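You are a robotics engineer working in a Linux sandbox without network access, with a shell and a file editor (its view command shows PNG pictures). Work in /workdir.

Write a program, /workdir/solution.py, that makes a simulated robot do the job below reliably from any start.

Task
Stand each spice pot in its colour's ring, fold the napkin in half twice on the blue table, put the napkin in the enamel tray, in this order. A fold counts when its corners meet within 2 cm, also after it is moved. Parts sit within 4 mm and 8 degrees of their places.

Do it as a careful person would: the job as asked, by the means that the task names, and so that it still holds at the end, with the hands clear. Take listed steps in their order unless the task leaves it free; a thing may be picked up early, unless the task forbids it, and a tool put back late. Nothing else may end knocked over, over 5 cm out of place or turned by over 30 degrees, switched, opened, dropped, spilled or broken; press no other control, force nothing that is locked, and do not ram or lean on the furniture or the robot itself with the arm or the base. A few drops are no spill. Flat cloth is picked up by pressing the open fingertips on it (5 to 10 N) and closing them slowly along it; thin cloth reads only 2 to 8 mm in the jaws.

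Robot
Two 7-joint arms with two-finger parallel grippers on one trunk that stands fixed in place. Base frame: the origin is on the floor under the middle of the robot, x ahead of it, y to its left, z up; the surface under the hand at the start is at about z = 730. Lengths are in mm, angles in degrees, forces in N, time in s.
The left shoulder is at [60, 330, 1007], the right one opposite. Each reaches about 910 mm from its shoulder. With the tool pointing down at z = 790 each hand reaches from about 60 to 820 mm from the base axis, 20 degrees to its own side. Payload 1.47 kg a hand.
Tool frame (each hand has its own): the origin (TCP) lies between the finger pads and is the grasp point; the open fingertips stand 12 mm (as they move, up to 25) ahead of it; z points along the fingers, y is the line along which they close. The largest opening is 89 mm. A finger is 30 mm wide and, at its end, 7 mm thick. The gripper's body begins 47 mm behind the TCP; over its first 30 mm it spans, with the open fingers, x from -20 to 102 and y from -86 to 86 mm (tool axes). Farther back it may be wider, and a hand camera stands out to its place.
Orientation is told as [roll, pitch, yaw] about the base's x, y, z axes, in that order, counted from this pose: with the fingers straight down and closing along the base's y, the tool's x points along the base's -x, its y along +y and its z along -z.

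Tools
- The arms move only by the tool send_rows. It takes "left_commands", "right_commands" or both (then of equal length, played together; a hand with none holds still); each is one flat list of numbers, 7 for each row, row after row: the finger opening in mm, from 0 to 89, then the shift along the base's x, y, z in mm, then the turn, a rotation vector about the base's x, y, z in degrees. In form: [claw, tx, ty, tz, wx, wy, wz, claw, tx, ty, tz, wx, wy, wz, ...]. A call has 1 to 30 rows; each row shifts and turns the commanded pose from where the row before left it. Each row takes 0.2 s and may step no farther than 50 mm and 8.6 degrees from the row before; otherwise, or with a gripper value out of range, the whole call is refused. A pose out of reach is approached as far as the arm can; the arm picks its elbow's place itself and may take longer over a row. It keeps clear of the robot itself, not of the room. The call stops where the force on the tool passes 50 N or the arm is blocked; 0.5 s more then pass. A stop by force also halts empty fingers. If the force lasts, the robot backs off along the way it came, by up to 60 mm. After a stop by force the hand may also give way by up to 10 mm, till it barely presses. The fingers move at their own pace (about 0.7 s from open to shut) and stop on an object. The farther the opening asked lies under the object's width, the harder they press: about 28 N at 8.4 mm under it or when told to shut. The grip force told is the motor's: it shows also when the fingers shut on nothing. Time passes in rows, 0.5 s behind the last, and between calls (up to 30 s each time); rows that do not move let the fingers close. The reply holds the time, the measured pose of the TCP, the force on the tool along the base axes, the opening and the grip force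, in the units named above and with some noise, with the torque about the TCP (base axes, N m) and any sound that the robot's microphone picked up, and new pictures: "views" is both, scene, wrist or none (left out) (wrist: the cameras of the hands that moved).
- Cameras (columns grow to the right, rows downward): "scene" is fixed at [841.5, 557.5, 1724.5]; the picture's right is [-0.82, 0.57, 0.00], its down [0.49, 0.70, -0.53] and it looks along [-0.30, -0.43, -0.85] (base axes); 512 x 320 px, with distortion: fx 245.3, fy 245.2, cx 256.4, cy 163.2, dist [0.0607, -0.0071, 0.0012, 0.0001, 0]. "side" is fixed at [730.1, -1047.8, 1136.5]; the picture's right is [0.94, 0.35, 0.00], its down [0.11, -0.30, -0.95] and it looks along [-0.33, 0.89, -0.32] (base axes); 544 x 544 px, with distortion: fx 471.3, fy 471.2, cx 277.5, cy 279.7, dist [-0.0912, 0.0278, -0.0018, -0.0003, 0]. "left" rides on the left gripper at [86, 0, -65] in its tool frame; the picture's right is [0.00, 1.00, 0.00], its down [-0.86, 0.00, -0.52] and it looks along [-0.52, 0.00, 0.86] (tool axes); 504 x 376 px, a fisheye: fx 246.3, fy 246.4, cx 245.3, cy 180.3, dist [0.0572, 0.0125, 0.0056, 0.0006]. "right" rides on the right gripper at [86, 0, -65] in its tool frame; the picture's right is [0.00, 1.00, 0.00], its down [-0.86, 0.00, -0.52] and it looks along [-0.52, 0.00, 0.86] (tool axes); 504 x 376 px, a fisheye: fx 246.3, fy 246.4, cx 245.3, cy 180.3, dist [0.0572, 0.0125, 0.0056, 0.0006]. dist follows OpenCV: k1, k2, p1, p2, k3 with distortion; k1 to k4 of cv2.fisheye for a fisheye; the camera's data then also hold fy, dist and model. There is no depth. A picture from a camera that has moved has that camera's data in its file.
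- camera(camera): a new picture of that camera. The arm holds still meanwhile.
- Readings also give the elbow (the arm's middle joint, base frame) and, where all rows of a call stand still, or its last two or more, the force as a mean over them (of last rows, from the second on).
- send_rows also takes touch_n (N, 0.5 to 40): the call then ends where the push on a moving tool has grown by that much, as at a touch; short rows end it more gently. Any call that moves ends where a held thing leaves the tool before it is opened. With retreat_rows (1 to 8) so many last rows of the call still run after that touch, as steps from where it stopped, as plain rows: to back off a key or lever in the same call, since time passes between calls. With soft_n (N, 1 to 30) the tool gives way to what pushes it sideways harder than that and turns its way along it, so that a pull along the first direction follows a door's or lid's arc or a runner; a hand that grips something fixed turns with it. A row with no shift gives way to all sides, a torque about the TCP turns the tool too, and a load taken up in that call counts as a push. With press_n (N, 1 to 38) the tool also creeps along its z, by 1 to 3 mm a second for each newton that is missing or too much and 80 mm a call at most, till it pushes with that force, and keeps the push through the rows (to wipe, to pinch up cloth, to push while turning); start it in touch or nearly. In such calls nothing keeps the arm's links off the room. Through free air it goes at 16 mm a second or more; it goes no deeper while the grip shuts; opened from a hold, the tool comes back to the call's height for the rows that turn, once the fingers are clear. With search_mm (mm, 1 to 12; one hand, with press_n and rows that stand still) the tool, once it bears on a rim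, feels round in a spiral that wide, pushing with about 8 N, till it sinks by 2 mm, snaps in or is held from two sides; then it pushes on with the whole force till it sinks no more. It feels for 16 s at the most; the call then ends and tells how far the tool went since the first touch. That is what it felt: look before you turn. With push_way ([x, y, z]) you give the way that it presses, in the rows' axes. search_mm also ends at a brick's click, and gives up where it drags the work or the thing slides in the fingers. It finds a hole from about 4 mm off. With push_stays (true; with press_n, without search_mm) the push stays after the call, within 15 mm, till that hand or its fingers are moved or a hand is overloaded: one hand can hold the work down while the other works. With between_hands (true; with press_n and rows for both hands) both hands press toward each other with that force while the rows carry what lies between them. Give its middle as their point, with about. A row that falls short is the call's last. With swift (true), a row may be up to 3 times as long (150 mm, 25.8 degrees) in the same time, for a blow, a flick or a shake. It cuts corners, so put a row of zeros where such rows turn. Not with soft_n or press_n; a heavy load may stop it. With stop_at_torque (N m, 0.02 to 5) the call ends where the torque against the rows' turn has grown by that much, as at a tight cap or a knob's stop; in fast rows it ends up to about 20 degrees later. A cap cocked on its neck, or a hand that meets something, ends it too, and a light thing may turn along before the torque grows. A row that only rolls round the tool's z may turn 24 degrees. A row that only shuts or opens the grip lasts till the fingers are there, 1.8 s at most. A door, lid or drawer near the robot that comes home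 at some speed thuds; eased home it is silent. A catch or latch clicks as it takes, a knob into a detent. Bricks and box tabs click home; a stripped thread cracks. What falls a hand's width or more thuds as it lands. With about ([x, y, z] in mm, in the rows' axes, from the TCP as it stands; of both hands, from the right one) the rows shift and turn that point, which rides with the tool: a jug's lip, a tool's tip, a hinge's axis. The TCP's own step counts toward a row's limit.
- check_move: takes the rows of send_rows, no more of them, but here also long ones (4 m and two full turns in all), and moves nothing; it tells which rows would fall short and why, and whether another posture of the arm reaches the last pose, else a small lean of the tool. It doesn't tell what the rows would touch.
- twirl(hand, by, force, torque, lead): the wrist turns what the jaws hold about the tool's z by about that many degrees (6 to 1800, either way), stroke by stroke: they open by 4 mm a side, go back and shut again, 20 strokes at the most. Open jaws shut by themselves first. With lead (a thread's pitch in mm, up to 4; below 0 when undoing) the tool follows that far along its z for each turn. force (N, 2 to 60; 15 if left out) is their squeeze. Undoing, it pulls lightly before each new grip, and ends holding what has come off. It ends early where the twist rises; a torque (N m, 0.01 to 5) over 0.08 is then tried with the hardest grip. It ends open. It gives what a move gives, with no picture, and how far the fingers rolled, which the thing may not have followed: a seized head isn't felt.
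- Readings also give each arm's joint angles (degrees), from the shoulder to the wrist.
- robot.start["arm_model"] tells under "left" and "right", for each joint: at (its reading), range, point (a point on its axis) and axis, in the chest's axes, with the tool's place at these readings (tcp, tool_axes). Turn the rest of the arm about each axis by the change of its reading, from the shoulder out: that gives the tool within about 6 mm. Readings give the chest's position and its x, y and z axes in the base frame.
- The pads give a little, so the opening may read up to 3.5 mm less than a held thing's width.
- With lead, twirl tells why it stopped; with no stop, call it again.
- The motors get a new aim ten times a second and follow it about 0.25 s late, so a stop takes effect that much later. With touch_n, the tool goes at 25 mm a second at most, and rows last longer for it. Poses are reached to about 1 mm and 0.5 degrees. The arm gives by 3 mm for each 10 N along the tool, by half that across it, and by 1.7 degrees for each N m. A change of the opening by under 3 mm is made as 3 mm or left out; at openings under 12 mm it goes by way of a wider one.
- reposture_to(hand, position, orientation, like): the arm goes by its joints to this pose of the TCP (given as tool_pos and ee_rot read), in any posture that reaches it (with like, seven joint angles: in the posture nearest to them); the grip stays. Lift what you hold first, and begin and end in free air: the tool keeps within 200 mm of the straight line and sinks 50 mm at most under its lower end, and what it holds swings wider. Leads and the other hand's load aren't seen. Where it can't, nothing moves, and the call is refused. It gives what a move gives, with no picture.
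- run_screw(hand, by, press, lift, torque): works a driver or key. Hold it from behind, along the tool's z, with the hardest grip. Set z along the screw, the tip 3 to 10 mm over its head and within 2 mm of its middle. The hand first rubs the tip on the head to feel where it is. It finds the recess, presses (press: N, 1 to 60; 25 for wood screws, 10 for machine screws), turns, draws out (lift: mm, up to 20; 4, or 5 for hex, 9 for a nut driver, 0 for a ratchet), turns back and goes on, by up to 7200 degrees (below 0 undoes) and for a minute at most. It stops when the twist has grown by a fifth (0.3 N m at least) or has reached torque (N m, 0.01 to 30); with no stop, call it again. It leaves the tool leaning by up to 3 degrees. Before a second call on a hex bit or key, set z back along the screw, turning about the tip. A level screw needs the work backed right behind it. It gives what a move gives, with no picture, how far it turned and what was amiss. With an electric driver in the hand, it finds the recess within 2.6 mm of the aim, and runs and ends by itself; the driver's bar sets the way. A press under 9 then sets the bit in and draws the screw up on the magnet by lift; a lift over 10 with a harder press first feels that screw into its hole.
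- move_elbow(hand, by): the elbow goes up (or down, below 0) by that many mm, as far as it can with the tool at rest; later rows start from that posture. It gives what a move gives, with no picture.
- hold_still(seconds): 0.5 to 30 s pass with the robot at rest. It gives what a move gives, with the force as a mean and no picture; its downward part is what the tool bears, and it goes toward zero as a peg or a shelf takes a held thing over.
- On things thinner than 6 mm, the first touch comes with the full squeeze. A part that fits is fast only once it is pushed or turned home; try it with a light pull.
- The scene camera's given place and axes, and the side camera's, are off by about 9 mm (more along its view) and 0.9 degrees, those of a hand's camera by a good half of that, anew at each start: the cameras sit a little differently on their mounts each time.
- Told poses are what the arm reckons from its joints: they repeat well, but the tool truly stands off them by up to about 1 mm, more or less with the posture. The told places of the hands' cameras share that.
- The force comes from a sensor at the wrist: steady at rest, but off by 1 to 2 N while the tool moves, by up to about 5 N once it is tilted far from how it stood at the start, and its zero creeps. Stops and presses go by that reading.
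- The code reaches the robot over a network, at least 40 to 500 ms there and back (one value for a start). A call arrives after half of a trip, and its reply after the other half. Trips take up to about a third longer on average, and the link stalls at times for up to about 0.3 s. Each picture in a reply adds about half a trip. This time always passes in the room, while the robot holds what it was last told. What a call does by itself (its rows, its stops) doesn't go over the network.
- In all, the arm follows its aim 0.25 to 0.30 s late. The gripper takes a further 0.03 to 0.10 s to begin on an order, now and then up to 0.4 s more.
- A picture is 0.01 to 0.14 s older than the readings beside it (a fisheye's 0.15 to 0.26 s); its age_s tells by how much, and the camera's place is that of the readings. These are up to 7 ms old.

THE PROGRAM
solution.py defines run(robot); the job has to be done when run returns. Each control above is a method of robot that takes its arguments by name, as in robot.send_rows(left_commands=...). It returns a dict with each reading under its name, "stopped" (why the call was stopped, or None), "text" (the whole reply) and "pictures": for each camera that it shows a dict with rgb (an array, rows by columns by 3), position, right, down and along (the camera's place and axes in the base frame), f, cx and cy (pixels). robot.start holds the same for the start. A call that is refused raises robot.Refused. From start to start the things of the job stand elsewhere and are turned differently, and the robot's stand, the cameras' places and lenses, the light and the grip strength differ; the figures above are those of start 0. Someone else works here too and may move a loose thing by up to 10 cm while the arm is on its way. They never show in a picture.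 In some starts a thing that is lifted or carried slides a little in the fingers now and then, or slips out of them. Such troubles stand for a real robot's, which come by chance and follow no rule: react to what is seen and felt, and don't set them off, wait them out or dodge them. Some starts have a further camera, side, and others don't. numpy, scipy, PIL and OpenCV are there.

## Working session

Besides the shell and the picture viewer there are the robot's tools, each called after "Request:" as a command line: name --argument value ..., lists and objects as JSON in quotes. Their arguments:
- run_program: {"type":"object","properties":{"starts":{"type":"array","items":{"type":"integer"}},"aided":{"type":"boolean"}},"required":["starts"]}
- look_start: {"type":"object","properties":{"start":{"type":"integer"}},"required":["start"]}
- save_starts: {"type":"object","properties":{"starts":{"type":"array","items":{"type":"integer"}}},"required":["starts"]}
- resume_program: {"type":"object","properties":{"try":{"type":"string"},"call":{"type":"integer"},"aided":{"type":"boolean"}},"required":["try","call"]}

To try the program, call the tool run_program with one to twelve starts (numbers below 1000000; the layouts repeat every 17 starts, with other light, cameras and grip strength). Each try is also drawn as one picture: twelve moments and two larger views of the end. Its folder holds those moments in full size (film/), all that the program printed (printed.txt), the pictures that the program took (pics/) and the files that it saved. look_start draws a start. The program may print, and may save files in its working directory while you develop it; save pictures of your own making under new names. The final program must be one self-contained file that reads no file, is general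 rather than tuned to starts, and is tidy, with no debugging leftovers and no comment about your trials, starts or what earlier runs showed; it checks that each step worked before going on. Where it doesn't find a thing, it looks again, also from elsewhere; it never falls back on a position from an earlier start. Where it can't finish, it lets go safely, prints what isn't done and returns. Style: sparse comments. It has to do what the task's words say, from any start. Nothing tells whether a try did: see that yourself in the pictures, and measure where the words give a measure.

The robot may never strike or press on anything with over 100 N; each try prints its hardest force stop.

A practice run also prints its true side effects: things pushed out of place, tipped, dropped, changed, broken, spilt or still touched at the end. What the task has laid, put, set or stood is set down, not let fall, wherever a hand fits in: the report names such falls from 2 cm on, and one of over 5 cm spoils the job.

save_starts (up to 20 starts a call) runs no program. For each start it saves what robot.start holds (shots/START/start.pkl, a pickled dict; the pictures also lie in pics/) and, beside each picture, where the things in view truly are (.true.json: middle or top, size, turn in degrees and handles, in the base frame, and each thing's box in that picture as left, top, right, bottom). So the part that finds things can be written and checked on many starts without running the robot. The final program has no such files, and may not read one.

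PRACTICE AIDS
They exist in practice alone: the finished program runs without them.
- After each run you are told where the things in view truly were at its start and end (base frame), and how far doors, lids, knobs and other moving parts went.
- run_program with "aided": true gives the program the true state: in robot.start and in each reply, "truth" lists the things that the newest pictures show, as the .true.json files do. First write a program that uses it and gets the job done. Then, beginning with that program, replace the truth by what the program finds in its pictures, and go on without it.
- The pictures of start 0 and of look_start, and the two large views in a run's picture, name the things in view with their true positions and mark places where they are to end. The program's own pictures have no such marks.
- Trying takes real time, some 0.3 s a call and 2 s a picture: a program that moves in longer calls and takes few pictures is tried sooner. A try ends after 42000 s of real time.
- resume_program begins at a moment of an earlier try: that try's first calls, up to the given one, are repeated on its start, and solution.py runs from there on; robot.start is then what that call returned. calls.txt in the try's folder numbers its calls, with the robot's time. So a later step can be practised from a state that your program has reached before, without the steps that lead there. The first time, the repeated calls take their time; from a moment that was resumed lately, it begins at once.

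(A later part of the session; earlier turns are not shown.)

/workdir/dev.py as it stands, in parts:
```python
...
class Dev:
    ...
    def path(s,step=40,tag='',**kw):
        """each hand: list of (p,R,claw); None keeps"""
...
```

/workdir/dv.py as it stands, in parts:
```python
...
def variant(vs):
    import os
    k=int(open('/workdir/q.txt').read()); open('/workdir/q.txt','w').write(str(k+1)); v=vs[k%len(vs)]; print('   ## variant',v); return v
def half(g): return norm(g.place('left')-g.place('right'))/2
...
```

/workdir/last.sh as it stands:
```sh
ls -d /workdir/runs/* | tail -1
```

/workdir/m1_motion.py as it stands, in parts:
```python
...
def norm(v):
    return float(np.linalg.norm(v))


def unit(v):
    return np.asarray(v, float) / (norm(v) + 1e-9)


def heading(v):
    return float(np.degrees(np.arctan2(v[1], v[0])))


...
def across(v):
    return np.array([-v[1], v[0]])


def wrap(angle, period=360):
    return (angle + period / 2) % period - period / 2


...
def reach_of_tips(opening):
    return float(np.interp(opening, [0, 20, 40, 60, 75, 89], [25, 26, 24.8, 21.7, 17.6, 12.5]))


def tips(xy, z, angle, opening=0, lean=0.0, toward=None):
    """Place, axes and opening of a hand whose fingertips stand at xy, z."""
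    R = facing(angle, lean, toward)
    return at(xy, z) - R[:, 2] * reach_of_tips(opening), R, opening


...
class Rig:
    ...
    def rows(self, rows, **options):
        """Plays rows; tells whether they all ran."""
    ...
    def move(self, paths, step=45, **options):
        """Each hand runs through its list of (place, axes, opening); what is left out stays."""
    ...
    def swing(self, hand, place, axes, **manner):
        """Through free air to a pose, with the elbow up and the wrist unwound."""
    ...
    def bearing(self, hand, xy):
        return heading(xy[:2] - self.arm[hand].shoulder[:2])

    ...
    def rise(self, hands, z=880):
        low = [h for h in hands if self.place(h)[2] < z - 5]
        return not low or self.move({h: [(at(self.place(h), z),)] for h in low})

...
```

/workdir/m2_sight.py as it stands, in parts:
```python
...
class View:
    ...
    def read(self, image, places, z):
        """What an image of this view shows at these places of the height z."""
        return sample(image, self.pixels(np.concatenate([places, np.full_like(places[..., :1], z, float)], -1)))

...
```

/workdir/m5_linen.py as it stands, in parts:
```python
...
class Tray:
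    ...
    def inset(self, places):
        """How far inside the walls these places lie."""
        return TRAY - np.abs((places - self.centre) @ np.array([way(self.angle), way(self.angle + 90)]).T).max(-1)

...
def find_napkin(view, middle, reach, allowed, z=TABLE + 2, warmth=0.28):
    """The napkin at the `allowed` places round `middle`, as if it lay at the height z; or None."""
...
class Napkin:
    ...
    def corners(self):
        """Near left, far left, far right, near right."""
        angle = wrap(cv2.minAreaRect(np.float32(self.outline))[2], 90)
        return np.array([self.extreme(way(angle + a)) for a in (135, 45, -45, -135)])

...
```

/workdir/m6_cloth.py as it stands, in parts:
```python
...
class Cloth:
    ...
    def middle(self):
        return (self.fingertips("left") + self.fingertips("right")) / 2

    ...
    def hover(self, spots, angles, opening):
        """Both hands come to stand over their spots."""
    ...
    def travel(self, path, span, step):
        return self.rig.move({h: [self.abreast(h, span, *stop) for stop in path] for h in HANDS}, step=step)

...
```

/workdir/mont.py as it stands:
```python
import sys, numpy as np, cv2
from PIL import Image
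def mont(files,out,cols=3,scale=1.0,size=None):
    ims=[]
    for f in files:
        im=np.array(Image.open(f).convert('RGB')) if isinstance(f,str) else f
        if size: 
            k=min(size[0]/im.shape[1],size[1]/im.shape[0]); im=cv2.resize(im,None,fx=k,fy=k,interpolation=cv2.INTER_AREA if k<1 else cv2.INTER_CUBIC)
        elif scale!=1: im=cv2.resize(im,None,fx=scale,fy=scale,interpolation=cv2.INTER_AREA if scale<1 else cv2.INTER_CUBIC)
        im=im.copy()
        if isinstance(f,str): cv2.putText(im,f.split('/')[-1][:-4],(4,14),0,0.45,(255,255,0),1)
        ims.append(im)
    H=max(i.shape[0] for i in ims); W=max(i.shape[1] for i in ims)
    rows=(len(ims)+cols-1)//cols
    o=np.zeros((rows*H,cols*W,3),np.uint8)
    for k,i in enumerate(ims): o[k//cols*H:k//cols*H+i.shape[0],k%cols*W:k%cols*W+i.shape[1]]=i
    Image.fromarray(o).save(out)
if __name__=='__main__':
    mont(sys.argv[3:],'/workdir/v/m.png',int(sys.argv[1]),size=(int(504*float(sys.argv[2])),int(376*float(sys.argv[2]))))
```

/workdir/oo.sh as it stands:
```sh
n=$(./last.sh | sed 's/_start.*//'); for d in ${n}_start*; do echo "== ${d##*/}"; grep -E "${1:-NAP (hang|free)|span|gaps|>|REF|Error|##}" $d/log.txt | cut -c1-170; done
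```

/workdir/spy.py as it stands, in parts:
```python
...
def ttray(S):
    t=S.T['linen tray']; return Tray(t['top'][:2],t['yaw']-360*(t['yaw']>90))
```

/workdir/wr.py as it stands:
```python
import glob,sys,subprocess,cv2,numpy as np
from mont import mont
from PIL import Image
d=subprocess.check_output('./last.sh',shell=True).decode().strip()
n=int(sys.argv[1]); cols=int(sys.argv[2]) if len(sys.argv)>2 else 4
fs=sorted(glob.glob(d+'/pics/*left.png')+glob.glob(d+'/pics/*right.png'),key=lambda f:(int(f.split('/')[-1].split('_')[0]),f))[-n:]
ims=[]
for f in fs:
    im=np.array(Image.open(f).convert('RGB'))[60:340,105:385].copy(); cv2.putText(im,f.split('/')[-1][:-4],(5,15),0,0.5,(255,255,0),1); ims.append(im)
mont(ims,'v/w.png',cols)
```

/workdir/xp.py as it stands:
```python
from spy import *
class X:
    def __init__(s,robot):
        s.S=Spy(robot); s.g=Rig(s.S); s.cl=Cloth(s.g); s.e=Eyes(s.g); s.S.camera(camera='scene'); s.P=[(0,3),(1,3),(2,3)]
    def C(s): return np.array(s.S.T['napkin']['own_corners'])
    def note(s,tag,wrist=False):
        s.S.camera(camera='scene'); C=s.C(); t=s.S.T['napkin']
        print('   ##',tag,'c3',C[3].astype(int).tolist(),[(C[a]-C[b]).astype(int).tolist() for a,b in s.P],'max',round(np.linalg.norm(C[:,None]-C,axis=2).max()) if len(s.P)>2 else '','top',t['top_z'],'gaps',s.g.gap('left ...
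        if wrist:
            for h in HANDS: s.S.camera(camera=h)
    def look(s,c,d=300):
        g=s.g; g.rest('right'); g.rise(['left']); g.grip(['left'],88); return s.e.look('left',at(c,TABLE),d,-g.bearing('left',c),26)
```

```bash
cd /workdir; ./oo.sh '##|>|Error'; python3 wr.py 10 4
```

```text
== 086_start15
   ## start c3 [323, -131, 731] [[9, -18, 4], [16, -21, 4], [5, -2, 1]] max 27 top 752.0 gaps 87.8 77.9
   ## scooped c3 [332, -147, 731] [[1, -4, 3], [16, -19, 5], [5, -2, 1]] max 25 top 761.0 gaps 2.7 12.2
   ## p0 c3 [335, -144, 731] [[3, 1, 3], [17, -14, 6], [5, -2, 1]] max 23 top 767.0 gaps 2.3 12.2
   ## p1 c3 [333, -100, 731] [[2, 3, 3], [18, -13, 6], [6, -2, 1]] max 23 top 793.0 gaps 2.3 11.8
   ## p2 c3 [339, -25, 731] [[-3, 7, 2], [18, -12, 6], [6, -2, 1]] max 29 top 794.0 gaps 2.3 11.8
   ## p3 c3 [336, 54, 755] [[-7, 2, -2], [14, 9, 16], [5, 2, 2]] max 29 top 786.0 gaps 2.3 11.8
   ## p4 c3 [341, 64, 735] [[-7, 11, 4], [15, -8, 6], [5, 0, 1]] max 29 top 772.0 gaps 2.3 11.8
   ## p5 c3 [337, 81, 735] [[-6, 11, 3], [15, -9, 6], [5, -1, 1]] max 29 top 768.0 gaps 2.7 12.2
   ## open c3 [337, 81, 735] [[-7, 11, 4], [15, -9, 6], [5, -1, 1]] max 30 top 759.0 gaps 30.0 29.6
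   ## up c3 [337, 81, 735] [[-7, 11, 4], [15, -9, 6], [5, -1, 1]] max 30 top 759.0 gaps 30.0 29.6
```

View /workdir/v/w.png

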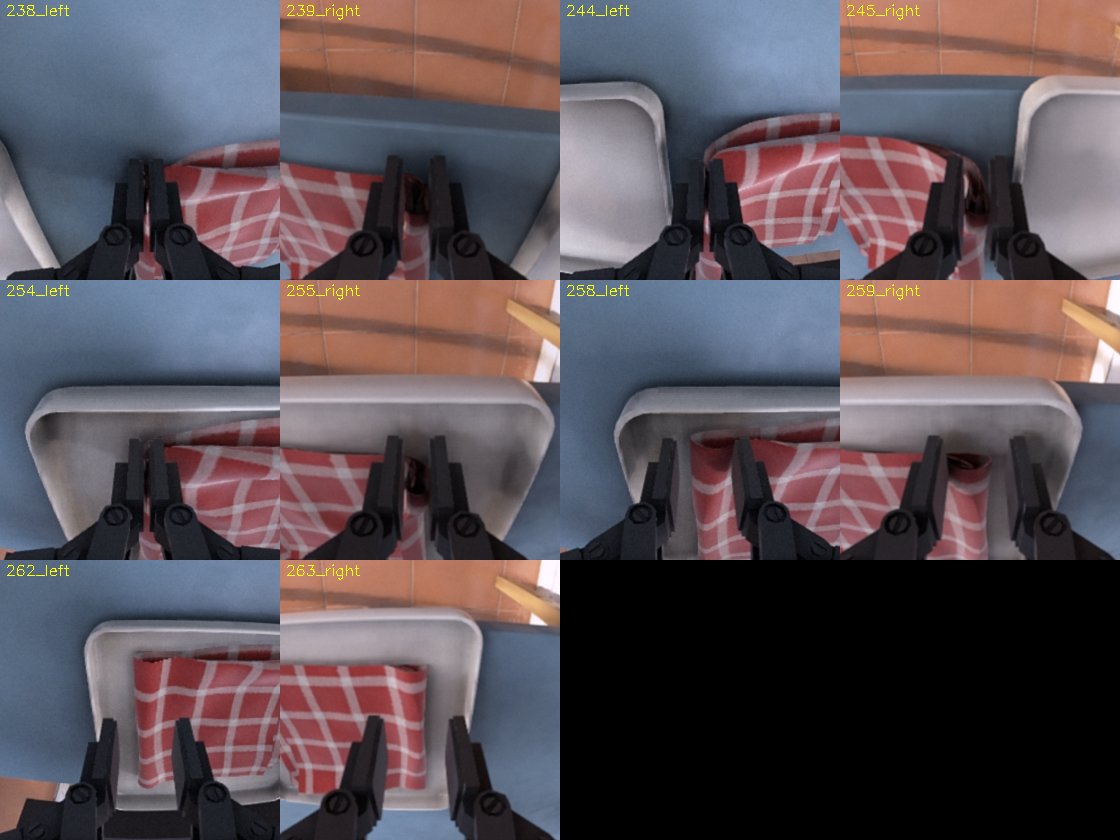

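```bash
cd /workdir; cat >> xp.py <<'E'
    def mounts(s,name):
        import re
        L=[np.array(m.split(),float) for m in re.findall(r'## cal \d+ \[([^\]]*)\]',open(f'/workdir/runs/{name}/log.txt').read())]
        s.e.mount={'right':L[-2],'left':L[-1]}
    def nap(s,d=300,z=732):
        t=s.S.T; c=np.array(t['napkin']['centre'][:2]); xn=t['blue table']['top'][0]-430; tr=ttray(s.S); v=s.look(c,d); st=np.array(t['spice stand']['centre'][:2])
        if tr.inset(c)>0: return find_napkin(v,c,220,lambda P:tr.inset(P)>3,738,0.5)
        return find_napkin(v,c,260,lambda P:(P[...,0]>xn+4)&(tr.inset(P)<-3)&(np.linalg.norm(P-st,axis=-1)>85))
    def scoop(s,ends,inward,deep,force,step,side=14,rise=0,pace=6,out=11,slide=0):
        rig,cl=s.g,s.cl; along=unit(ends[0]-ends[1]); pins=[end-SIDE[h]*side*along+deep*inward for h,end in zip(HANDS,ends)]
        angles,opening=[heading(along),heading(-along)],deep+out
        def pose(k,width):
            st=step-np.interp(width,[14,(deep+14)/2,deep-4],[0,rise,0]); lean=np.degrees(np.arcsin(st/(max(width,16)+7)))
            return tips(pins[k]-inward*(width/2+slide*(opening-width)),step-st/2,angles[k],width,lean,heading(inward))
        cl.hover([p-inward*opening/2 for p in pins],angles,opening)
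        rig.move({h:[(pose(k,opening)[0]+UP*(731+d),pose(k,opening)[1],opening) for d in (40,3)] for k,h in enumerate(HANDS)})
        if force>10: rig.rows({h:[[opening,*STILL]]*3 for h in HANDS},press_n=8)
        rig.rows({h:[[opening,*STILL]]*4 for h in HANDS},press_n=force)
        widths=np.linspace(opening,16,int(round((opening-16)/pace))+1); rows={h:[] for h in HANDS}
        for k,hand in enumerate(HANDS):
            for wide,narrow in zip(widths,widths[1:]):
                (p,R,_),(q,Q,_)=pose(k,wide),pose(k,narrow); rows[hand].append([narrow,*(q-p),*Rotation.from_matrix(Q@R.T).as_rotvec(degrees=True)])
            drift=(pose(k,10)[0]-pose(k,16)[0])*[1,1,0]; rows[hand]+=[[0,*drift,0,0,0]]*2+[[0,*STILL]]*6
        rig.rows(rows,press_n=force)
        rig.rows({h:[[0,0,0,1.8*force/9,0,0,0]]*4+[[0,*STILL]]*3 for h in HANDS})
E
cat > solution.py <<'E'
import sys; sys.path.insert(0,'/workdir')
from xp import *
def run(robot):
    x=X(robot); x.mounts('085_start15'); g,cl=x.g,x.cl; x.note('start')
    for v in (dict(deep=62,force=18,step=3.5),dict(deep=62,force=9,step=3.5),dict(deep=40,force=18,step=3.5,rise=6)):
        K=x.nap().corners(); ends=K[[1,0]]; out=unit(ends[0]-ends[1]); inward=-across(out); print('   ## variant',v,K.round().tolist())
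        x.scoop(ends,inward,**v); x.note('scooped')
        start,span,first=cl.middle(),cl.span(),heading(out)
        cl.travel([(start-inward*s,TABLE+z,first) for s,z in ((10,15),(40,42))],span,12); x.note('lifted',1)
        cl.travel([(start-inward*s,TABLE+z,first) for s,z in ((60,20),(70,8))],span,12)
        g.rows({h:[[w,*(-inward*d),0,0,0,0] for w,d in ((10,5),(22,6),(34,6),(46,6),(58,6))]+[[58,0,0,25,0,0,0]]*3 for h in HANDS}); x.note('released')
    x.nap()
E
```

```text
(no output)
```

Request:
resume_program --try "085_start15" --call 175 --aided true

```text
start 15: the program ran to its end; ended at 457 s after 74 calls; force stops 0; side effects: none; picture: runs/087_start15/film.png
truly, at the start (base frame, mm): spice stand middle [650.0, -391.0, 743.0], turned -77.0 degrees; salt pot middle [413.0, -524.0, 758.0], turned 95.0 degrees; pepper pot middle [519.0, -329.0, 758.0], turned -123.0 degrees; chilli pot middle [714.0, -636.0, 758.0], turned 126.0 degrees; turmeric pot middle [543.0, -541.0, 758.0], turned 133.0 degrees; coriander pot middle [630.0, -660.0, 758.0], turned -19.0 degrees; cumin pot middle [616.0, -544.0, 758.0], turned 2.0 degrees; ginger pot middle [800.0, -594.0, 758.0], turned -154.0 degrees; cloves pot middle [716.0, -559.0, 758.0], turned 58.0 degrees; napkin middle [636.0, 306.0, 749.0], its own corners [[569.0, 408.0, 735.0], [516.0, 207.0, 735.0], [684.0, 183.0, 735.0], [744.0, 395.0, 735.0]], 39% lying open; blue table top [740.0, -55.0, 730.0], turned -90.0 degrees; linen tray top [638.0, 304.0, 734.0], turned -98.0 degrees; enamel tray middle [638.0, 304.0, 742.0], turned -98.0 degrees; yellow t-shirt middle [830.0, -47.0, 763.0], its own corners (two of the hem, then the upper outer ends) [[777.0, -126.0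, 732.0], [757.0, 49.0, 735.0], [825.0, 20.0, 731.0], [833.0, -69.0, 731.0]], the middle of its top edge [847.0, 17.0, 732.0], 18% lying open
truly, at the end (base frame, mm): spice stand middle [650.0, -391.0, 743.0], turned -77.0 degrees; salt pot middle [413.0, -524.0, 758.0], turned 95.0 degrees; pepper pot middle [519.0, -329.0, 758.0], turned -123.0 degrees; chilli pot middle [714.0, -636.0, 758.0], turned 126.0 degrees; turmeric pot middle [543.0, -541.0, 758.0], turned 133.0 degrees; coriander pot middle [630.0, -660.0, 758.0], turned -19.0 degrees; cumin pot middle [616.0, -544.0, 758.0], turned 2.0 degrees; ginger pot middle [800.0, -594.0, 758.0], turned -154.0 degrees; cloves pot middle [716.0, -559.0, 758.0], turned 58.0 degrees; napkin middle [415.0, 120.0, 736.0], its own corners [[330.0, 55.0, 734.0], [357.0, 34.0, 739.0], [341.0, 36.0, 735.0], [336.0, 36.0, 731.0]], 24% lying open; blue table top [740.0, -55.0, 730.0], turned -90.0 degrees; linen tray top [443.0, 385.0, 734.0], turned -180.0 degrees; enamel tray middle [443.0, 385.0, 742.0], turned -180.0 degrees; yellow t-shirt middle [830.0, -47.0, 763.0], its own corners (two of the hem, then the upper outer ends) [[777.0, -126.0, 732.0], [757.0, 49.0, 735.0], [825.0, 20.0, 731.0], [833.0, -69.0, 731.0]], the middle of its top edge [847.0, 17.0, 732.0], 18% lying open
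truly, parts that move: door lever turns from 0 (shut) to 40 (open) degrees: -0 at the start, -0 to -0 on the way, -0 at the end
```

```bash
cd /workdir; ./oo.sh '##|>|Error'; python3 wr.py 10 5
```

```text
== 087_start15
   ## start c3 [323, -131, 731] [[9, -18, 4], [16, -21, 4], [5, -2, 1]] max 27 top 752.0 gaps 88.2 77.9
   ## variant {'deep': 62, 'force': 18, 'step': 3.5} [[315.0, 22.0], [496.0, 23.0], [494.0, -144.0], [329.0, -150.0]]
   ## scooped c3 [327, -140, 731] [[3, -10, 3], [20, -24, 3], [7, -5, 1]] max 31 top 771.0 gaps 4.9 2.7
   ## lifted c3 [334, -100, 731] [[2, -2, 3], [18, -15, 6], [7, -4, 1]] max 24 top 808.0 gaps 4.9 2.7
   ## released c3 [338, -86, 731] [[-3, 3, 2], [18, -13, 6], [7, -4, 1]] max 27 top 753.0 gaps 57.8 58.1
   ## variant {'deep': 62, 'force': 9, 'step': 3.5} [[315.0, 71.0], [491.0, 78.0], [507.0, -75.0], [347.0, -93.0]]
   ## scooped c3 [345, -99, 731] [[-14, 20, 0], [19, -7, 8], [6, -3, 1]] max 43 top 773.0 gaps 4.9 4.2
   ## lifted c3 [340, -48, 731] [[-9, 16, 5], [20, -6, 7], [6, -3, 3]] max 36 top 812.0 gaps 4.9 4.2
   ## released c3 [340, -34, 731] [[-9, 17, 2], [20, -3, 7], [5, -2, 3]] max 36 top 761.0 gaps 58.1 58.1
   ## variant {'deep': 40, 'force': 18, 'step': 3.5, 'rise': 6} [[317.0, 121.0], [485.0, 121.0], [508.0, -22.0], [343.0, -34.0]]
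   ## scooped c3 [338, -32, 731] [[-7, 19, 2], [20, -3, 7], [5, -2, 3]] max 35 top 771.0 gaps 6.5 4.9
   ## lifted c3 [338, 20, 731] [[-7, 20, 2], [21, -2, 8], [5, -1, 4]] max 36 top 806.0 gaps 6.5 4.9
   ## released c3 [336, 36, 731] [[-6, 19, 3], [21, -2, 8], [5, 0, 4]] max 35 top 761.0 gaps 58.1 58.1
```

View /workdir/v/w.png

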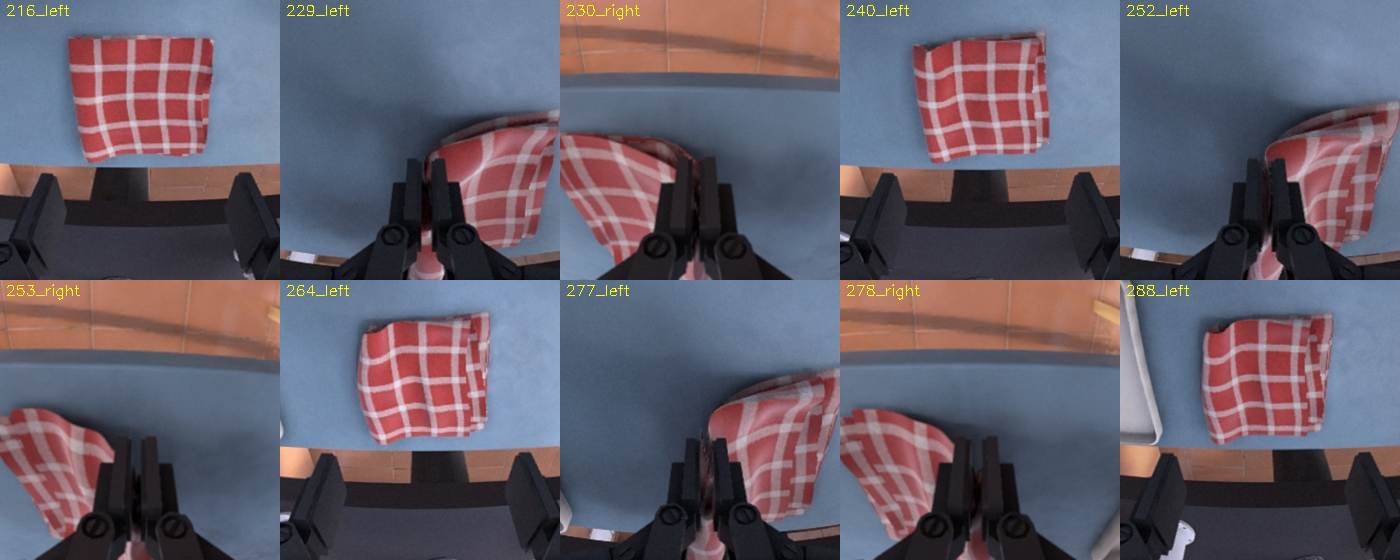

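```bash
cd /workdir; cat > solution.py <<'E'
import sys; sys.path.insert(0,'/workdir')
from xp import *
def run(robot):
    x=X(robot); x.mounts('085_start15'); g,cl=x.g,x.cl; x.note('start')
    for side,v in ((1,dict(deep=40,force=18,step=3.5,rise=6)),(-1,dict(deep=50,force=18,step=3,rise=0)),(-1,dict(deep=44,force=9,step=2.5,rise=0))):
        K=x.nap().corners(); ends=K[[1,0]] if side>0 else K[[2,3]]; out=unit(ends[0]-ends[1]); inward=-side*across(out); print('   ## variant',side,v,K.round().tolist())
        x.scoop(ends,inward,**v); x.note('scooped')
        start,span,first=cl.middle(),cl.span(),heading(out)
        cl.travel([(start-inward*s,TABLE+z,first) for s,z in ((10,15),(40,42))],span,12); x.note('lifted',1)
        cl.travel([(start-inward*s,TABLE+z,first) for s,z in ((60,20),(70,8))],span,12)
        g.rows({h:[[w,*(-inward*d),0,0,0,0] for w,d in ((10,5),(22,6),(34,6),(46,6),(58,6))]+[[58,0,0,25,0,0,0]]*3 for h in HANDS}); x.note('released')
    x.nap()
E
```

```text
(no output)
```

Request:
resume_program --try "085_start15" --call 175 --aided true

```text
start 15: the program ran to its end; ended at 458 s after 73 calls; force stops 0; side effects: none; picture: runs/088_start15/film.png
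truly, at the start (base frame, mm): spice stand middle [650.0, -391.0, 743.0], turned -77.0 degrees; salt pot middle [413.0, -524.0, 758.0], turned 95.0 degrees; pepper pot middle [519.0, -329.0, 758.0], turned -123.0 degrees; chilli pot middle [714.0, -636.0, 758.0], turned 126.0 degrees; turmeric pot middle [543.0, -541.0, 758.0], turned 133.0 degrees; coriander pot middle [630.0, -660.0, 758.0], turned -19.0 degrees; cumin pot middle [616.0, -544.0, 758.0], turned 2.0 degrees; ginger pot middle [800.0, -594.0, 758.0], turned -154.0 degrees; cloves pot middle [716.0, -559.0, 758.0], turned 58.0 degrees; napkin middle [636.0, 306.0, 749.0], its own corners [[569.0, 408.0, 735.0], [516.0, 207.0, 735.0], [684.0, 183.0, 735.0], [744.0, 395.0, 735.0]], 39% lying open; blue table top [740.0, -55.0, 730.0], turned -90.0 degrees; linen tray top [638.0, 304.0, 734.0], turned -98.0 degrees; enamel tray middle [638.0, 304.0, 742.0], turned -98.0 degrees; yellow t-shirt middle [830.0, -47.0, 763.0], its own corners (two of the hem, then the upper outer ends) [[777.0, -126.0, 732.0], [757.0, 49.0, 735.0], [825.0, 20.0, 731.0], [833.0, -69.0, 731.0]], the middle of its top edge [847.0, 17.0, 732.0], 18% lying open
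truly, at the end (base frame, mm): spice stand middle [650.0, -391.0, 743.0], turned -77.0 degrees; salt pot middle [413.0, -524.0, 758.0], turned 95.0 degrees; pepper pot middle [519.0, -329.0, 758.0], turned -123.0 degrees; chilli pot middle [714.0, -636.0, 758.0], turned 126.0 degrees; turmeric pot middle [543.0, -541.0, 758.0], turned 133.0 degrees; coriander pot middle [630.0, -660.0, 758.0], turned -19.0 degrees; cumin pot middle [616.0, -544.0, 758.0], turned 2.0 degrees; ginger pot middle [800.0, -594.0, 758.0], turned -154.0 degrees; cloves pot middle [716.0, -559.0, 758.0], turned 58.0 degrees; napkin middle [422.0, -124.0, 737.0], its own corners [[335.0, -198.0, 757.0], [360.0, -204.0, 731.0], [349.0, -185.0, 736.0], [339.0, -169.0, 731.0]], 24% lying open; blue table top [740.0, -55.0, 730.0], turned -90.0 degrees; linen tray top [443.0, 385.0, 734.0], turned -180.0 degrees; yellow t-shirt middle [830.0, -47.0, 763.0], its own corners (two of the hem, then the upper outer ends) [[777.0, -126.0, 732.0], [757.0, 49.0, 735.0], [825.0, 20.0, 731.0], [833.0, -69.0, 731.0]], the middle of its top edge [847.0, 17.0, 732.0], 18% lying open
```

```bash
cd /workdir; ./oo.sh '##|>|Error'; python3 wr.py 10 5
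```

```text
== 088_start15
   ## start c3 [323, -131, 731] [[9, -18, 4], [16, -21, 4], [5, -2, 1]] max 27 top 752.0 gaps 88.2 77.9
   ## variant 1 {'deep': 40, 'force': 18, 'step': 3.5, 'rise': 6} [[315.0, 22.0], [496.0, 23.0], [494.0, -144.0], [329.0, -150.0]]
   ## scooped c3 [336, -149, 731] [[-8, 5, 3], [14, -16, 6], [5, -2, 1]] max 31 top 756.0 gaps 2.3 3.0
   ## lifted c3 [334, -101, 731] [[-12, 13, 3], [10, -8, 6], [6, -2, 1]] max 31 top 791.0 gaps 2.3 3.0
   ## released c3 [337, -87, 731] [[-10, 11, 3], [11, -7, 5], [5, -1, 1]] max 28 top 753.0 gaps 57.8 58.1
   ## variant -1 {'deep': 50, 'force': 18, 'step': 3, 'rise': 0} [[330.0, 80.0], [494.0, 83.0], [505.0, -86.0], [337.0, -85.0]]
   ## scooped c3 [338, -38, 736] [[-13, -1, 33], [11, -8, 46], [4, -1, 5]] max 48 top 782.0 gaps 3.0 5.3
   ## lifted c3 [338, -79, 770] [[-13, 4, 33], [10, -1, 47], [4, 0, 5]] max 48 top 817.0 gaps 3.0 5.3
   ## released c3 [343, -112, 731] [[-16, -12, 31], [10, -36, 19], [5, -18, 2]] max 42 top 765.0 gaps 58.5 58.5
   ## variant -1 {'deep': 44, 'force': 9, 'step': 2.5, 'rise': 0} [[333.0, 23.0], [506.0, 18.0], [496.0, -130.0], [317.0, -132.0]]
   ## scooped c3 [343, -90, 734] [[-12, -5, 42], [18, -35, 28], [9, -17, 21]] max 48 top 778.0 gaps 4.6 2.7
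   ## lifted c3 [343, -131, 772] [[-12, 0, 42], [19, -32, 22], [11, -14, 24]] max 49 top 816.0 gaps 4.6 2.3
   ## released c3 [339, -169, 731] [[-4, -29, 26], [21, -35, 0], [10, -16, 5]] max 41 top 769.0 gaps 58.1 58.5
```

View /workdir/v/w.png

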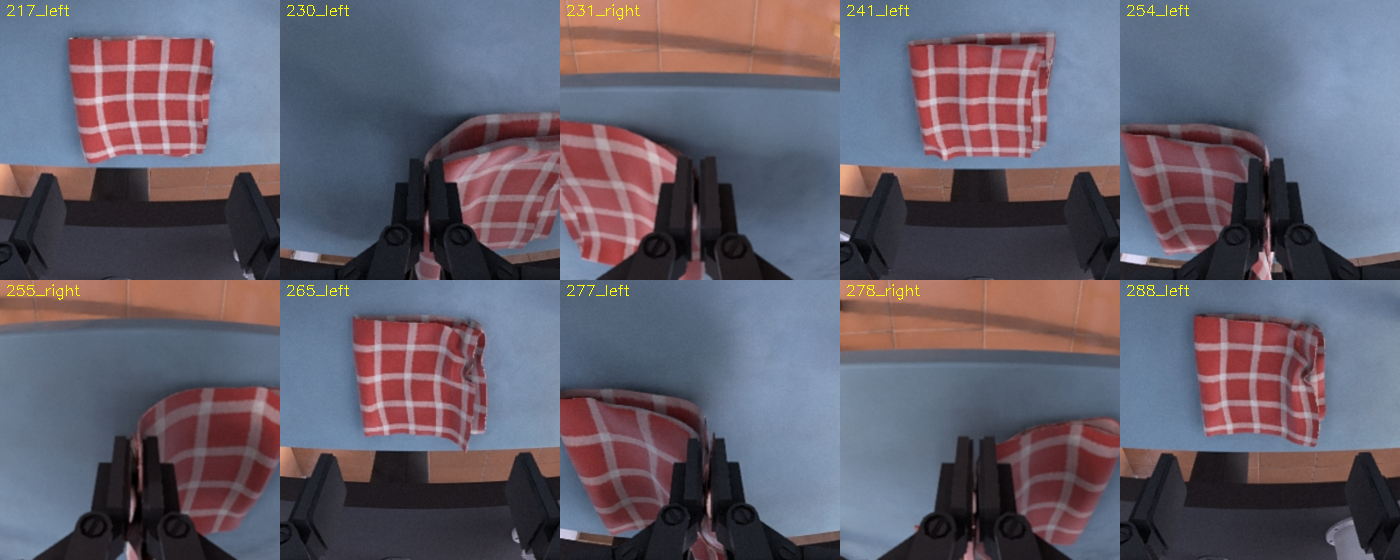

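```bash
cd /workdir; cat >> xp.py <<'E'
    def over(s,h,spot,closing):
        g=s.g; out=g.bearing(h,spot); a=out+wrap(heading(closing)+90-out,180)
        g.rise([h],850); assert g.swing(h,*tips(spot,840,a)[:2]); return a
    def jog(s,h,fence,inward,start,shift,floor,step,force=8):
        g=s.g; a=s.over(h,fence+inward*start/2,inward)
        def pose(w): return tips(fence+inward*w/2,floor+step/2,a,w,np.degrees(np.arcsin(step/(w+7))),heading(inward))
        g.move({h:[(pose(start)[0]+UP*d,pose(start)[1],start) for d in (40,4)]})
        g.rows({h:[[start,*STILL]]*5},press_n=force); ws=np.linspace(start,start-shift,int(max(shift//3.2,1))+1)
        g.rows({h:[[b,*(pose(b)[0]-pose(a_)[0]),*Rotation.from_matrix(pose(b)[1]@pose(a_)[1].T).as_rotvec(degrees=True)] for a_,b in zip(ws,ws[1:])]+[[ws[-1],*STILL]]*4},press_n=force)
        g.rows({h:[[ws[-1],0,0,dz,0,0,0] for dz in (10,30,30)]})
    def nudge(s,h,spot,closing,shift,floor,wide=46,force=8,lift=6,unforce=8):
        g=s.g; a=s.over(h,spot,closing)
        g.move({h:[tips(spot,floor+z,a,wide) for z in (40,4)]}); g.rows({h:[[wide,*STILL]]*4},press_n=force)
        ws=np.linspace(wide,16,6); g.rows({h:[[b,0,0,reach_of_tips(b)-reach_of_tips(a_),0,0,0] for a_,b in zip(ws,ws[1:])]+[[0,*STILL]]*8},press_n=force)
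        g.rows({h:[[0,0,0,1.8,0,0,0]]*4+[[0,*STILL]]*3}); s.note('  pinched')
        g.move({h:[tips(spot,floor+lift,a),tips(spot+shift,floor+lift,a),tips(spot+shift,floor+1,a)]},step=8); s.note('  moved')
        g.rows({h:[[0,*STILL]]*3},press_n=unforce); ws=[0,*np.linspace(12,wide,7)]
        g.rows({h:[[b,0,0,reach_of_tips(b)-reach_of_tips(a_),0,0,0] for a_,b in zip(ws,ws[1:])]+[[wide,*STILL]]*3},press_n=unforce)
        g.rows({h:[[wide,0,0,dz,0,0,0] for dz in (10,30,30)]})
E
cat > solution.py <<'E'
import sys; sys.path.insert(0,'/workdir')
from xp import *
def run(robot):
    x=X(robot); x.mounts('085_start15'); g,cl=x.g,x.cl; x.P=[(1,0),(2,3)]; x.note('start'); X_=np.array([1.,0])
    def show(t): x.note(t); print('   ##     ',x.C()[:,:2].astype(int).tolist())
    C=x.C()[:,:2]; x.jog('left',C[0]+[3,-18],X_,34,17,731,1.2); show('jog -17')
    for d in ((15,0),(-15,0),(0,-12),(0,12)):
        C=x.C()[:,:2]; x.nudge('left',C[1]+[40,-18],X_,np.array(d),733); show(f'nudge {d}')
    for d in ((-7,0),(14,8)):
        C=x.C()[:,:2]; x.nudge('left',C[2]+[40,18],X_,np.array(d),733); show(f'nudge right {d}')
    C=x.C()[:,:2]; x.jog('left',C[3]+[3,18],X_,30,12,731,1.2); show('jog right -12')
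    x.nap(400)
E
```

```text
(no output)
```

Request:
resume_program --try "085_start15" --call 138 --aided true

```text
start 15: the program ran to its end; ended at 419 s after 98 calls; force stops 0; side effects: none; picture: runs/089_start15/film.png
truly, at the start (base frame, mm): spice stand middle [650.0, -391.0, 743.0], turned -77.0 degrees; salt pot middle [413.0, -524.0, 758.0], turned 95.0 degrees; pepper pot middle [519.0, -329.0, 758.0], turned -123.0 degrees; chilli pot middle [714.0, -636.0, 758.0], turned 126.0 degrees; turmeric pot middle [543.0, -541.0, 758.0], turned 133.0 degrees; coriander pot middle [630.0, -660.0, 758.0], turned -19.0 degrees; cumin pot middle [616.0, -544.0, 758.0], turned 2.0 degrees; ginger pot middle [800.0, -594.0, 758.0], turned -154.0 degrees; cloves pot middle [716.0, -559.0, 758.0], turned 58.0 degrees; napkin middle [636.0, 306.0, 749.0], its own corners [[569.0, 408.0, 735.0], [516.0, 207.0, 735.0], [684.0, 183.0, 735.0], [744.0, 395.0, 735.0]], 39% lying open; blue table top [740.0, -55.0, 730.0], turned -90.0 degrees; linen tray top [638.0, 304.0, 734.0], turned -98.0 degrees; enamel tray middle [638.0, 304.0, 742.0], turned -98.0 degrees; yellow t-shirt middle [830.0, -47.0, 763.0], its own corners (two of the hem, then the upper outer ends) [[777.0, -126.0, 732.0], [757.0, 49.0, 735.0], [825.0, 20.0, 731.0], [833.0, -69.0, 731.0]], the middle of its top edge [847.0, 17.0, 732.0], 18% lying open
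truly, at the end (base frame, mm): spice stand middle [650.0, -391.0, 743.0], turned -77.0 degrees; salt pot middle [413.0, -524.0, 758.0], turned 95.0 degrees; pepper pot middle [519.0, -329.0, 758.0], turned -123.0 degrees; chilli pot middle [714.0, -636.0, 758.0], turned 126.0 degrees; turmeric pot middle [543.0, -541.0, 758.0], turned 133.0 degrees; coriander pot middle [630.0, -660.0, 758.0], turned -19.0 degrees; cumin pot middle [616.0, -544.0, 758.0], turned 2.0 degrees; ginger pot middle [800.0, -594.0, 758.0], turned -154.0 degrees; cloves pot middle [716.0, -559.0, 758.0], turned 58.0 degrees; napkin middle [392.0, 34.0, 732.0], its own corners [[301.0, 204.0, 731.0], [314.0, 194.0, 739.0], [324.0, -121.0, 742.0], [324.0, -133.0, 731.0]], 51% lying open; blue table top [740.0, -55.0, 730.0], turned -90.0 degrees; linen tray top [443.0, 385.0, 734.0], turned -180.0 degrees; yellow t-shirt middle [830.0, -47.0, 763.0], its own corners (two of the hem, then the upper outer ends) [[777.0, -126.0, 732.0], [757.0, 49.0, 735.0], [825.0, 20.0, 731.0], [833.0, -69.0, 731.0]], the middle of its top edge [847.0, 17.0, 732.0], 18% lying open
truly, parts that move: door lever turns from 0 (shut) to 40 (open) degrees: -0 at the start, -0 to -0 on the way, -0 at the end
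```

```bash
cd /workdir; ./oo.sh '##|>|Error' | sed 's/max  //'
```

```text
== 089_start15
   ## start c3 [329, -131, 731] [[19, -5, 10], [7, -1, 9]] top 747.0 gaps 88.2 77.5
   ## jog -17 c3 [330, -132, 731] [[7, -8, 11], [7, -3, 8]] top 746.0 gaps 16.7 77.5
   ##      [[320, 205], [327, 197], [337, -135], [330, -132]]
   ##   pinched c3 [332, -131, 731] [[2, -10, 5], [7, -3, 8]] top 751.0 gaps 4.2 77.5
   ##   moved c3 [330, -127, 731] [[2, -9, 4], [7, -3, 8]] top 749.0 gaps 4.2 77.5
   ## nudge (15, 0) c3 [330, -127, 731] [[3, -10, 11], [7, -3, 8]] top 745.0 gaps 46.0 77.5
   ##      [[336, 208], [339, 198], [337, -130], [330, -127]]
   ##   pinched c3 [329, -127, 731] [[2, -9, 8], [8, -3, 8]] top 751.0 gaps 5.7 77.5
   ##   moved c3 [332, -130, 731] [[2, -9, 8], [7, -3, 8]] top 750.0 gaps 5.7 77.5
   ## nudge (-15, 0) c3 [332, -130, 731] [[3, -9, 9], [7, -3, 8]] top 746.0 gaps 46.0 77.5
   ##      [[315, 207], [318, 198], [339, -133], [332, -130]]
   ##   pinched c3 [333, -131, 731] [[2, -10, 8], [8, -3, 8]] top 751.0 gaps 4.6 77.5
   ##   moved c3 [333, -131, 731] [[1, -11, 8], [7, -3, 8]] top 751.0 gaps 4.6 77.5
   ## nudge (0, -12) c3 [333, -132, 731] [[3, -11, 9], [7, -2, 7]] top 746.0 gaps 45.6 77.5
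   ##      [[308, 201], [311, 190], [340, -134], [333, -132]]
   ##   pinched c3 [334, -133, 731] [[15, -13, 1], [8, -2, 8]] top 750.0 gaps 3.4 77.5
   ##   moved c3 [330, -123, 731] [[15, -13, 1], [7, -3, 7]] top 751.0 gaps 3.4 77.5
   ## nudge (0, 12) c3 [330, -123, 731] [[13, -10, 8], [6, -3, 8]] top 746.0 gaps 46.4 77.5
   ##      [[304, 216], [317, 206], [336, -126], [330, -123]]
   ##   pinched c3 [344, -129, 731] [[13, -10, 8], [19, -2, 1]] top 755.0 gaps 2.3 77.5
   ##   moved c3 [327, -127, 731] [[13, -10, 8], [28, -3, 3]] top 756.0 gaps 2.3 77.5
   ## nudge right (-7, 0) c3 [323, -128, 731] [[13, -9, 8], [4, 1, 6]] top 746.0 gaps 45.6 77.5
   ##      [[301, 207], [314, 198], [327, -127], [323, -128]]
   ##   pinched c3 [335, -135, 731] [[13, -10, 8], [12, 7, 14]] top 752.0 gaps 2.3 77.5
   ##   moved c3 [330, -132, 731] [[13, -10, 8], [29, 12, 13]] top 754.0 gaps 2.3 77.5
   ## nudge right (14, 8) c3 [324, -132, 731] [[13, -10, 8], [10, 10, 12]] top 748.0 gaps 46.0 77.5
   ##      [[301, 204], [314, 194], [334, -122], [324, -132]]
   ## jog right -12 c3 [324, -133, 731] [[13, -10, 8], [0, 12, 11]] top 746.0 gaps 17.1 77.5
   ##      [[301, 204], [314, 194], [324, -121], [324, -133]]
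```

```bash
cd /workdir; cat >> xp.py <<'E'
    def pinch2(s,spots,angles,wide,force,floor=734,pace=6):
        g,cl=s.g,s.cl; cl.hover(spots,angles,wide)
        g.move({h:[tips(p,floor+z,a,wide) for z in (40,4)] for h,p,a in zip(HANDS,spots,angles)})
        if force>10: g.rows({h:[[wide,*STILL]]*3 for h in HANDS},press_n=8)
        g.rows({h:[[wide,*STILL]]*4 for h in HANDS},press_n=force)
        ws=np.linspace(wide,16,int((wide-16)/pace)+1); g.rows({h:[[b,0,0,reach_of_tips(b)-reach_of_tips(a_),0,0,0] for a_,b in zip(ws,ws[1:])]+[[0,*STILL]]*8 for h in HANDS},press_n=force)
        g.rows({h:[[0,0,0,1.8*force/9,0,0,0]]*4+[[0,*STILL]]*3 for h in HANDS})
    def unpinch(s,wide,force=8,d=(0,0)):
        g=s.g; g.rows({h:[[0,*STILL]]*3 for h in HANDS},press_n=force); ws=[0,*np.linspace(14,wide,int((wide-14)/6)+1)]
        g.rows({h:[[b,*(np.array(d)*(b-a_)/2),reach_of_tips(b)-reach_of_tips(a_),0,0,0] for a_,b in zip(ws,ws[1:])]+[[wide,*STILL]]*3 for h in HANDS},press_n=force)
        g.rows({h:[[wide,0,0,dz,0,0,0] for dz in (10,30,30)] for h in HANDS})
E
cat > solution.py <<'E'
import sys; sys.path.insert(0,'/workdir')
from xp import *
def run(robot):
    x=X(robot); x.mounts('085_start15'); g,cl=x.g,x.cl; x.note('start')
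    for wide,force in ((64,10),(80,18),(56,18)):
        K=x.nap().corners(); ends=K[[1,0]]; out=unit(ends[0]-ends[1]); inward=-across(out); print('   ## variant',wide,force,K.round().tolist())
        x.pinch2([e-SIDE[h]*20*out+inward*(wide/2+16) for h,e in zip(HANDS,ends)],[heading(out),heading(-out)],wide,force); x.note('pinched')
        start,span,first=cl.middle(),cl.span(),heading(out)
        cl.travel([(start-inward*s,TABLE+z,first) for s,z in ((10,15),(40,42))],span,12); x.note('lifted',1)
        cl.travel([(start-inward*s,TABLE+z,first) for s,z in ((60,20),(70,6))],span,12)
        x.unpinch(wide,8,-inward); x.note('released')
    x.nap()
E
```

```text
(no output)
```

Request:
resume_program --try "085_start15" --call 175 --aided true

```text
start 15: the program ran to its end; ended at 506 s after 79 calls; force stops 0; side effects: none; picture: runs/090_start15/film.png
truly, at the start (base frame, mm): spice stand middle [650.0, -391.0, 743.0], turned -77.0 degrees; salt pot middle [413.0, -524.0, 758.0], turned 95.0 degrees; pepper pot middle [519.0, -329.0, 758.0], turned -123.0 degrees; chilli pot middle [714.0, -636.0, 758.0], turned 126.0 degrees; turmeric pot middle [543.0, -541.0, 758.0], turned 133.0 degrees; coriander pot middle [630.0, -660.0, 758.0], turned -19.0 degrees; cumin pot middle [616.0, -544.0, 758.0], turned 2.0 degrees; ginger pot middle [800.0, -594.0, 758.0], turned -154.0 degrees; cloves pot middle [716.0, -559.0, 758.0], turned 58.0 degrees; napkin middle [636.0, 306.0, 749.0], its own corners [[569.0, 408.0, 735.0], [516.0, 207.0, 735.0], [684.0, 183.0, 735.0], [744.0, 395.0, 735.0]], 39% lying open; blue table top [740.0, -55.0, 730.0], turned -90.0 degrees; linen tray top [638.0, 304.0, 734.0], turned -98.0 degrees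; enamel tray middle [638.0, 304.0, 742.0], turned -98.0 degrees; yellow t-shirt middle [830.0, -47.0, 763.0], its own corners (two of the hem, then the upper outer ends) [[777.0, -126.0, 732.0], [757.0, 49.0, 735.0], [825.0, 20.0, 731.0], [833.0, -69.0, 731.0]], the middle of its top edge [847.0, 17.0, 732.0], 18% lying open
truly, at the end (base frame, mm): spice stand middle [650.0, -391.0, 743.0], turned -77.0 degrees; salt pot middle [413.0, -524.0, 758.0], turned 95.0 degrees; pepper pot middle [519.0, -329.0, 758.0], turned -123.0 degrees; chilli pot middle [714.0, -636.0, 758.0], turned 126.0 degrees; turmeric pot middle [543.0, -541.0, 758.0], turned 133.0 degrees; coriander pot middle [630.0, -660.0, 758.0], turned -19.0 degrees; cumin pot middle [616.0, -544.0, 758.0], turned 2.0 degrees; ginger pot middle [800.0, -594.0, 758.0], turned -154.0 degrees; cloves pot middle [716.0, -559.0, 758.0], turned 58.0 degrees; napkin middle [384.0, 180.0, 741.0], its own corners [[297.0, 146.0, 733.0], [327.0, 113.0, 737.0], [306.0, 118.0, 736.0], [309.0, 100.0, 731.0]], 20% lying open; blue table top [740.0, -55.0, 730.0], turned -90.0 degrees; linen tray top [443.0, 385.0, 734.0], turned -180.0 degrees; enamel tray middle [443.0, 385.0, 742.0], turned -180.0 degrees
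```

```bash
cd /workdir; ./oo.sh '##|>|Error'; python3 wr.py 10 5
```

```text
== 090_start15
   ## start c3 [323, -131, 731] [[9, -18, 4], [16, -21, 4], [5, -2, 1]] max 27 top 752.0 gaps 88.2 77.9
   ## variant 64 10 [[315.0, 22.0], [496.0, 23.0], [494.0, -144.0], [329.0, -150.0]]
   ## pinched c3 [328, -122, 731] [[2, -3, 5], [21, -24, 4], [5, -3, 2]] max 32 top 762.0 gaps 4.6 12.9
   ## lifted c3 [342, -91, 731] [[-10, 15, 1], [18, -10, 6], [4, 2, 1]] max 38 top 797.0 gaps 4.6 12.9
   ## released c3 [343, -74, 731] [[-15, 22, 1], [15, -7, 5], [4, 1, 1]] max 42 top 766.0 gaps 64.2 64.2
   ## variant 80 18 [[315.0, 80.0], [483.0, 106.0], [510.0, -48.0], [354.0, -80.0]]
   ## pinched c3 [340, -45, 731] [[-18, 34, 8], [9, -1, 6], [3, 1, 3]] max 44 top 770.0 gaps 85.1 84.7
   ## lifted c3 [338, -39, 731] [[-16, 32, 1], [13, -1, 7], [3, 1, 4]] max 44 top 786.0 gaps 10.6 28.1
   ## released c3 [323, 33, 731] [[-15, 31, 2], [12, -3, 5], [1, -1, 3]] max 44 top 775.0 gaps 80.2 80.2
   ## variant 56 18 [[314.0, 137.0], [477.0, 162.0], [490.0, 39.0], [326.0, 33.0]]
   ## pinched c3 [325, 30, 731] [[-20, 44, 2], [10, 14, 9], [-2, 14, 2]] max 48 top 786.0 gaps 4.6 6.1
   ## lifted c3 [309, 89, 731] [[-11, 28, 32], [16, 13, 3], [-2, 16, 3]] max 44 top 819.0 gaps 4.6 6.1
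   ## released c3 [309, 100, 731] [[-12, 46, 2], [18, 13, 6], [-3, 18, 5]] max 48 top 771.0 gaps 55.5 55.9
```

View /workdir/v/w.png

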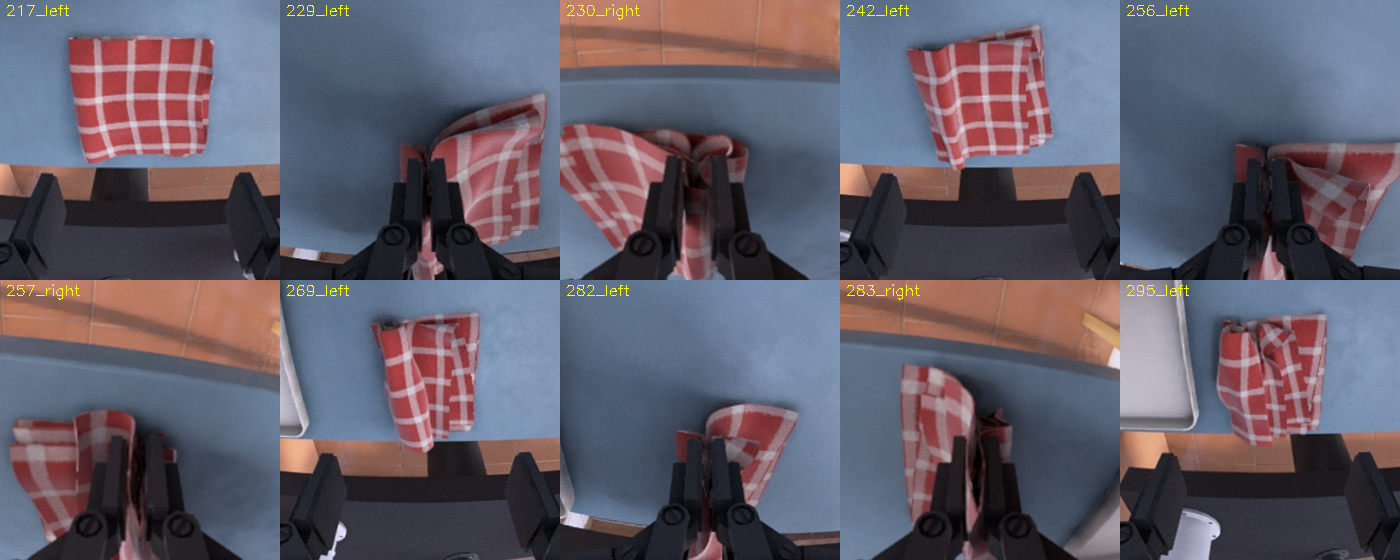

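```bash
cd /workdir; cat > solution.py <<'E'
import sys; sys.path.insert(0,'/workdir')
from xp import *
def run(robot):
    x=X(robot); x.mounts('085_start15'); g,cl=x.g,x.cl; x.note('start')
    for v in (dict(deep=44,force=9,step=2.5),dict(deep=30,force=9,step=2.5)):
        K=x.nap().corners(); ends=K[[1,0]]; out=unit(ends[0]-ends[1]); inward=-across(out); print('   ## variant',v,K.round().tolist())
        sp=[e-SIDE[h]*15*out+inward*17 for h,e in zip(HANDS,ends)]; an=[heading(out),heading(-out)]
        cl.hover(sp,an,16); g.move({h:[tips(p,z,a,16) for z in (775,740)] for h,p,a in zip(HANDS,sp,an)},step=20)
        g.rows({h:[[16,*STILL]]*5 for h in HANDS},press_n=7); g.rows({h:[[16,*STILL]]*20 for h in HANDS},press_n=15); x.note('ironing',1)
        g.rows({h:[[16,0,0,dz,0,0,0] for dz in (10,40,40)] for h in HANDS}); x.note('ironed',1)
        x.scoop(ends,inward,**v); x.note('scooped')
        start,span,first=cl.middle(),cl.span(),heading(out)
        cl.travel([(start-inward*s,TABLE+z,first) for s,z in ((10,15),(40,42))],span,12); x.note('lifted',1)
        cl.travel([(start-inward*s,TABLE+z,first) for s,z in ((60,20),(70,8))],span,12)
        g.rows({h:[[w,*(-inward*d),0,0,0,0] for w,d in ((10,5),(22,6),(34,6),(46,6))]+[[46,0,0,25,0,0,0]]*3 for h in HANDS}); x.note('released')
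    x.nap()
E
```

```text
(no output)
```

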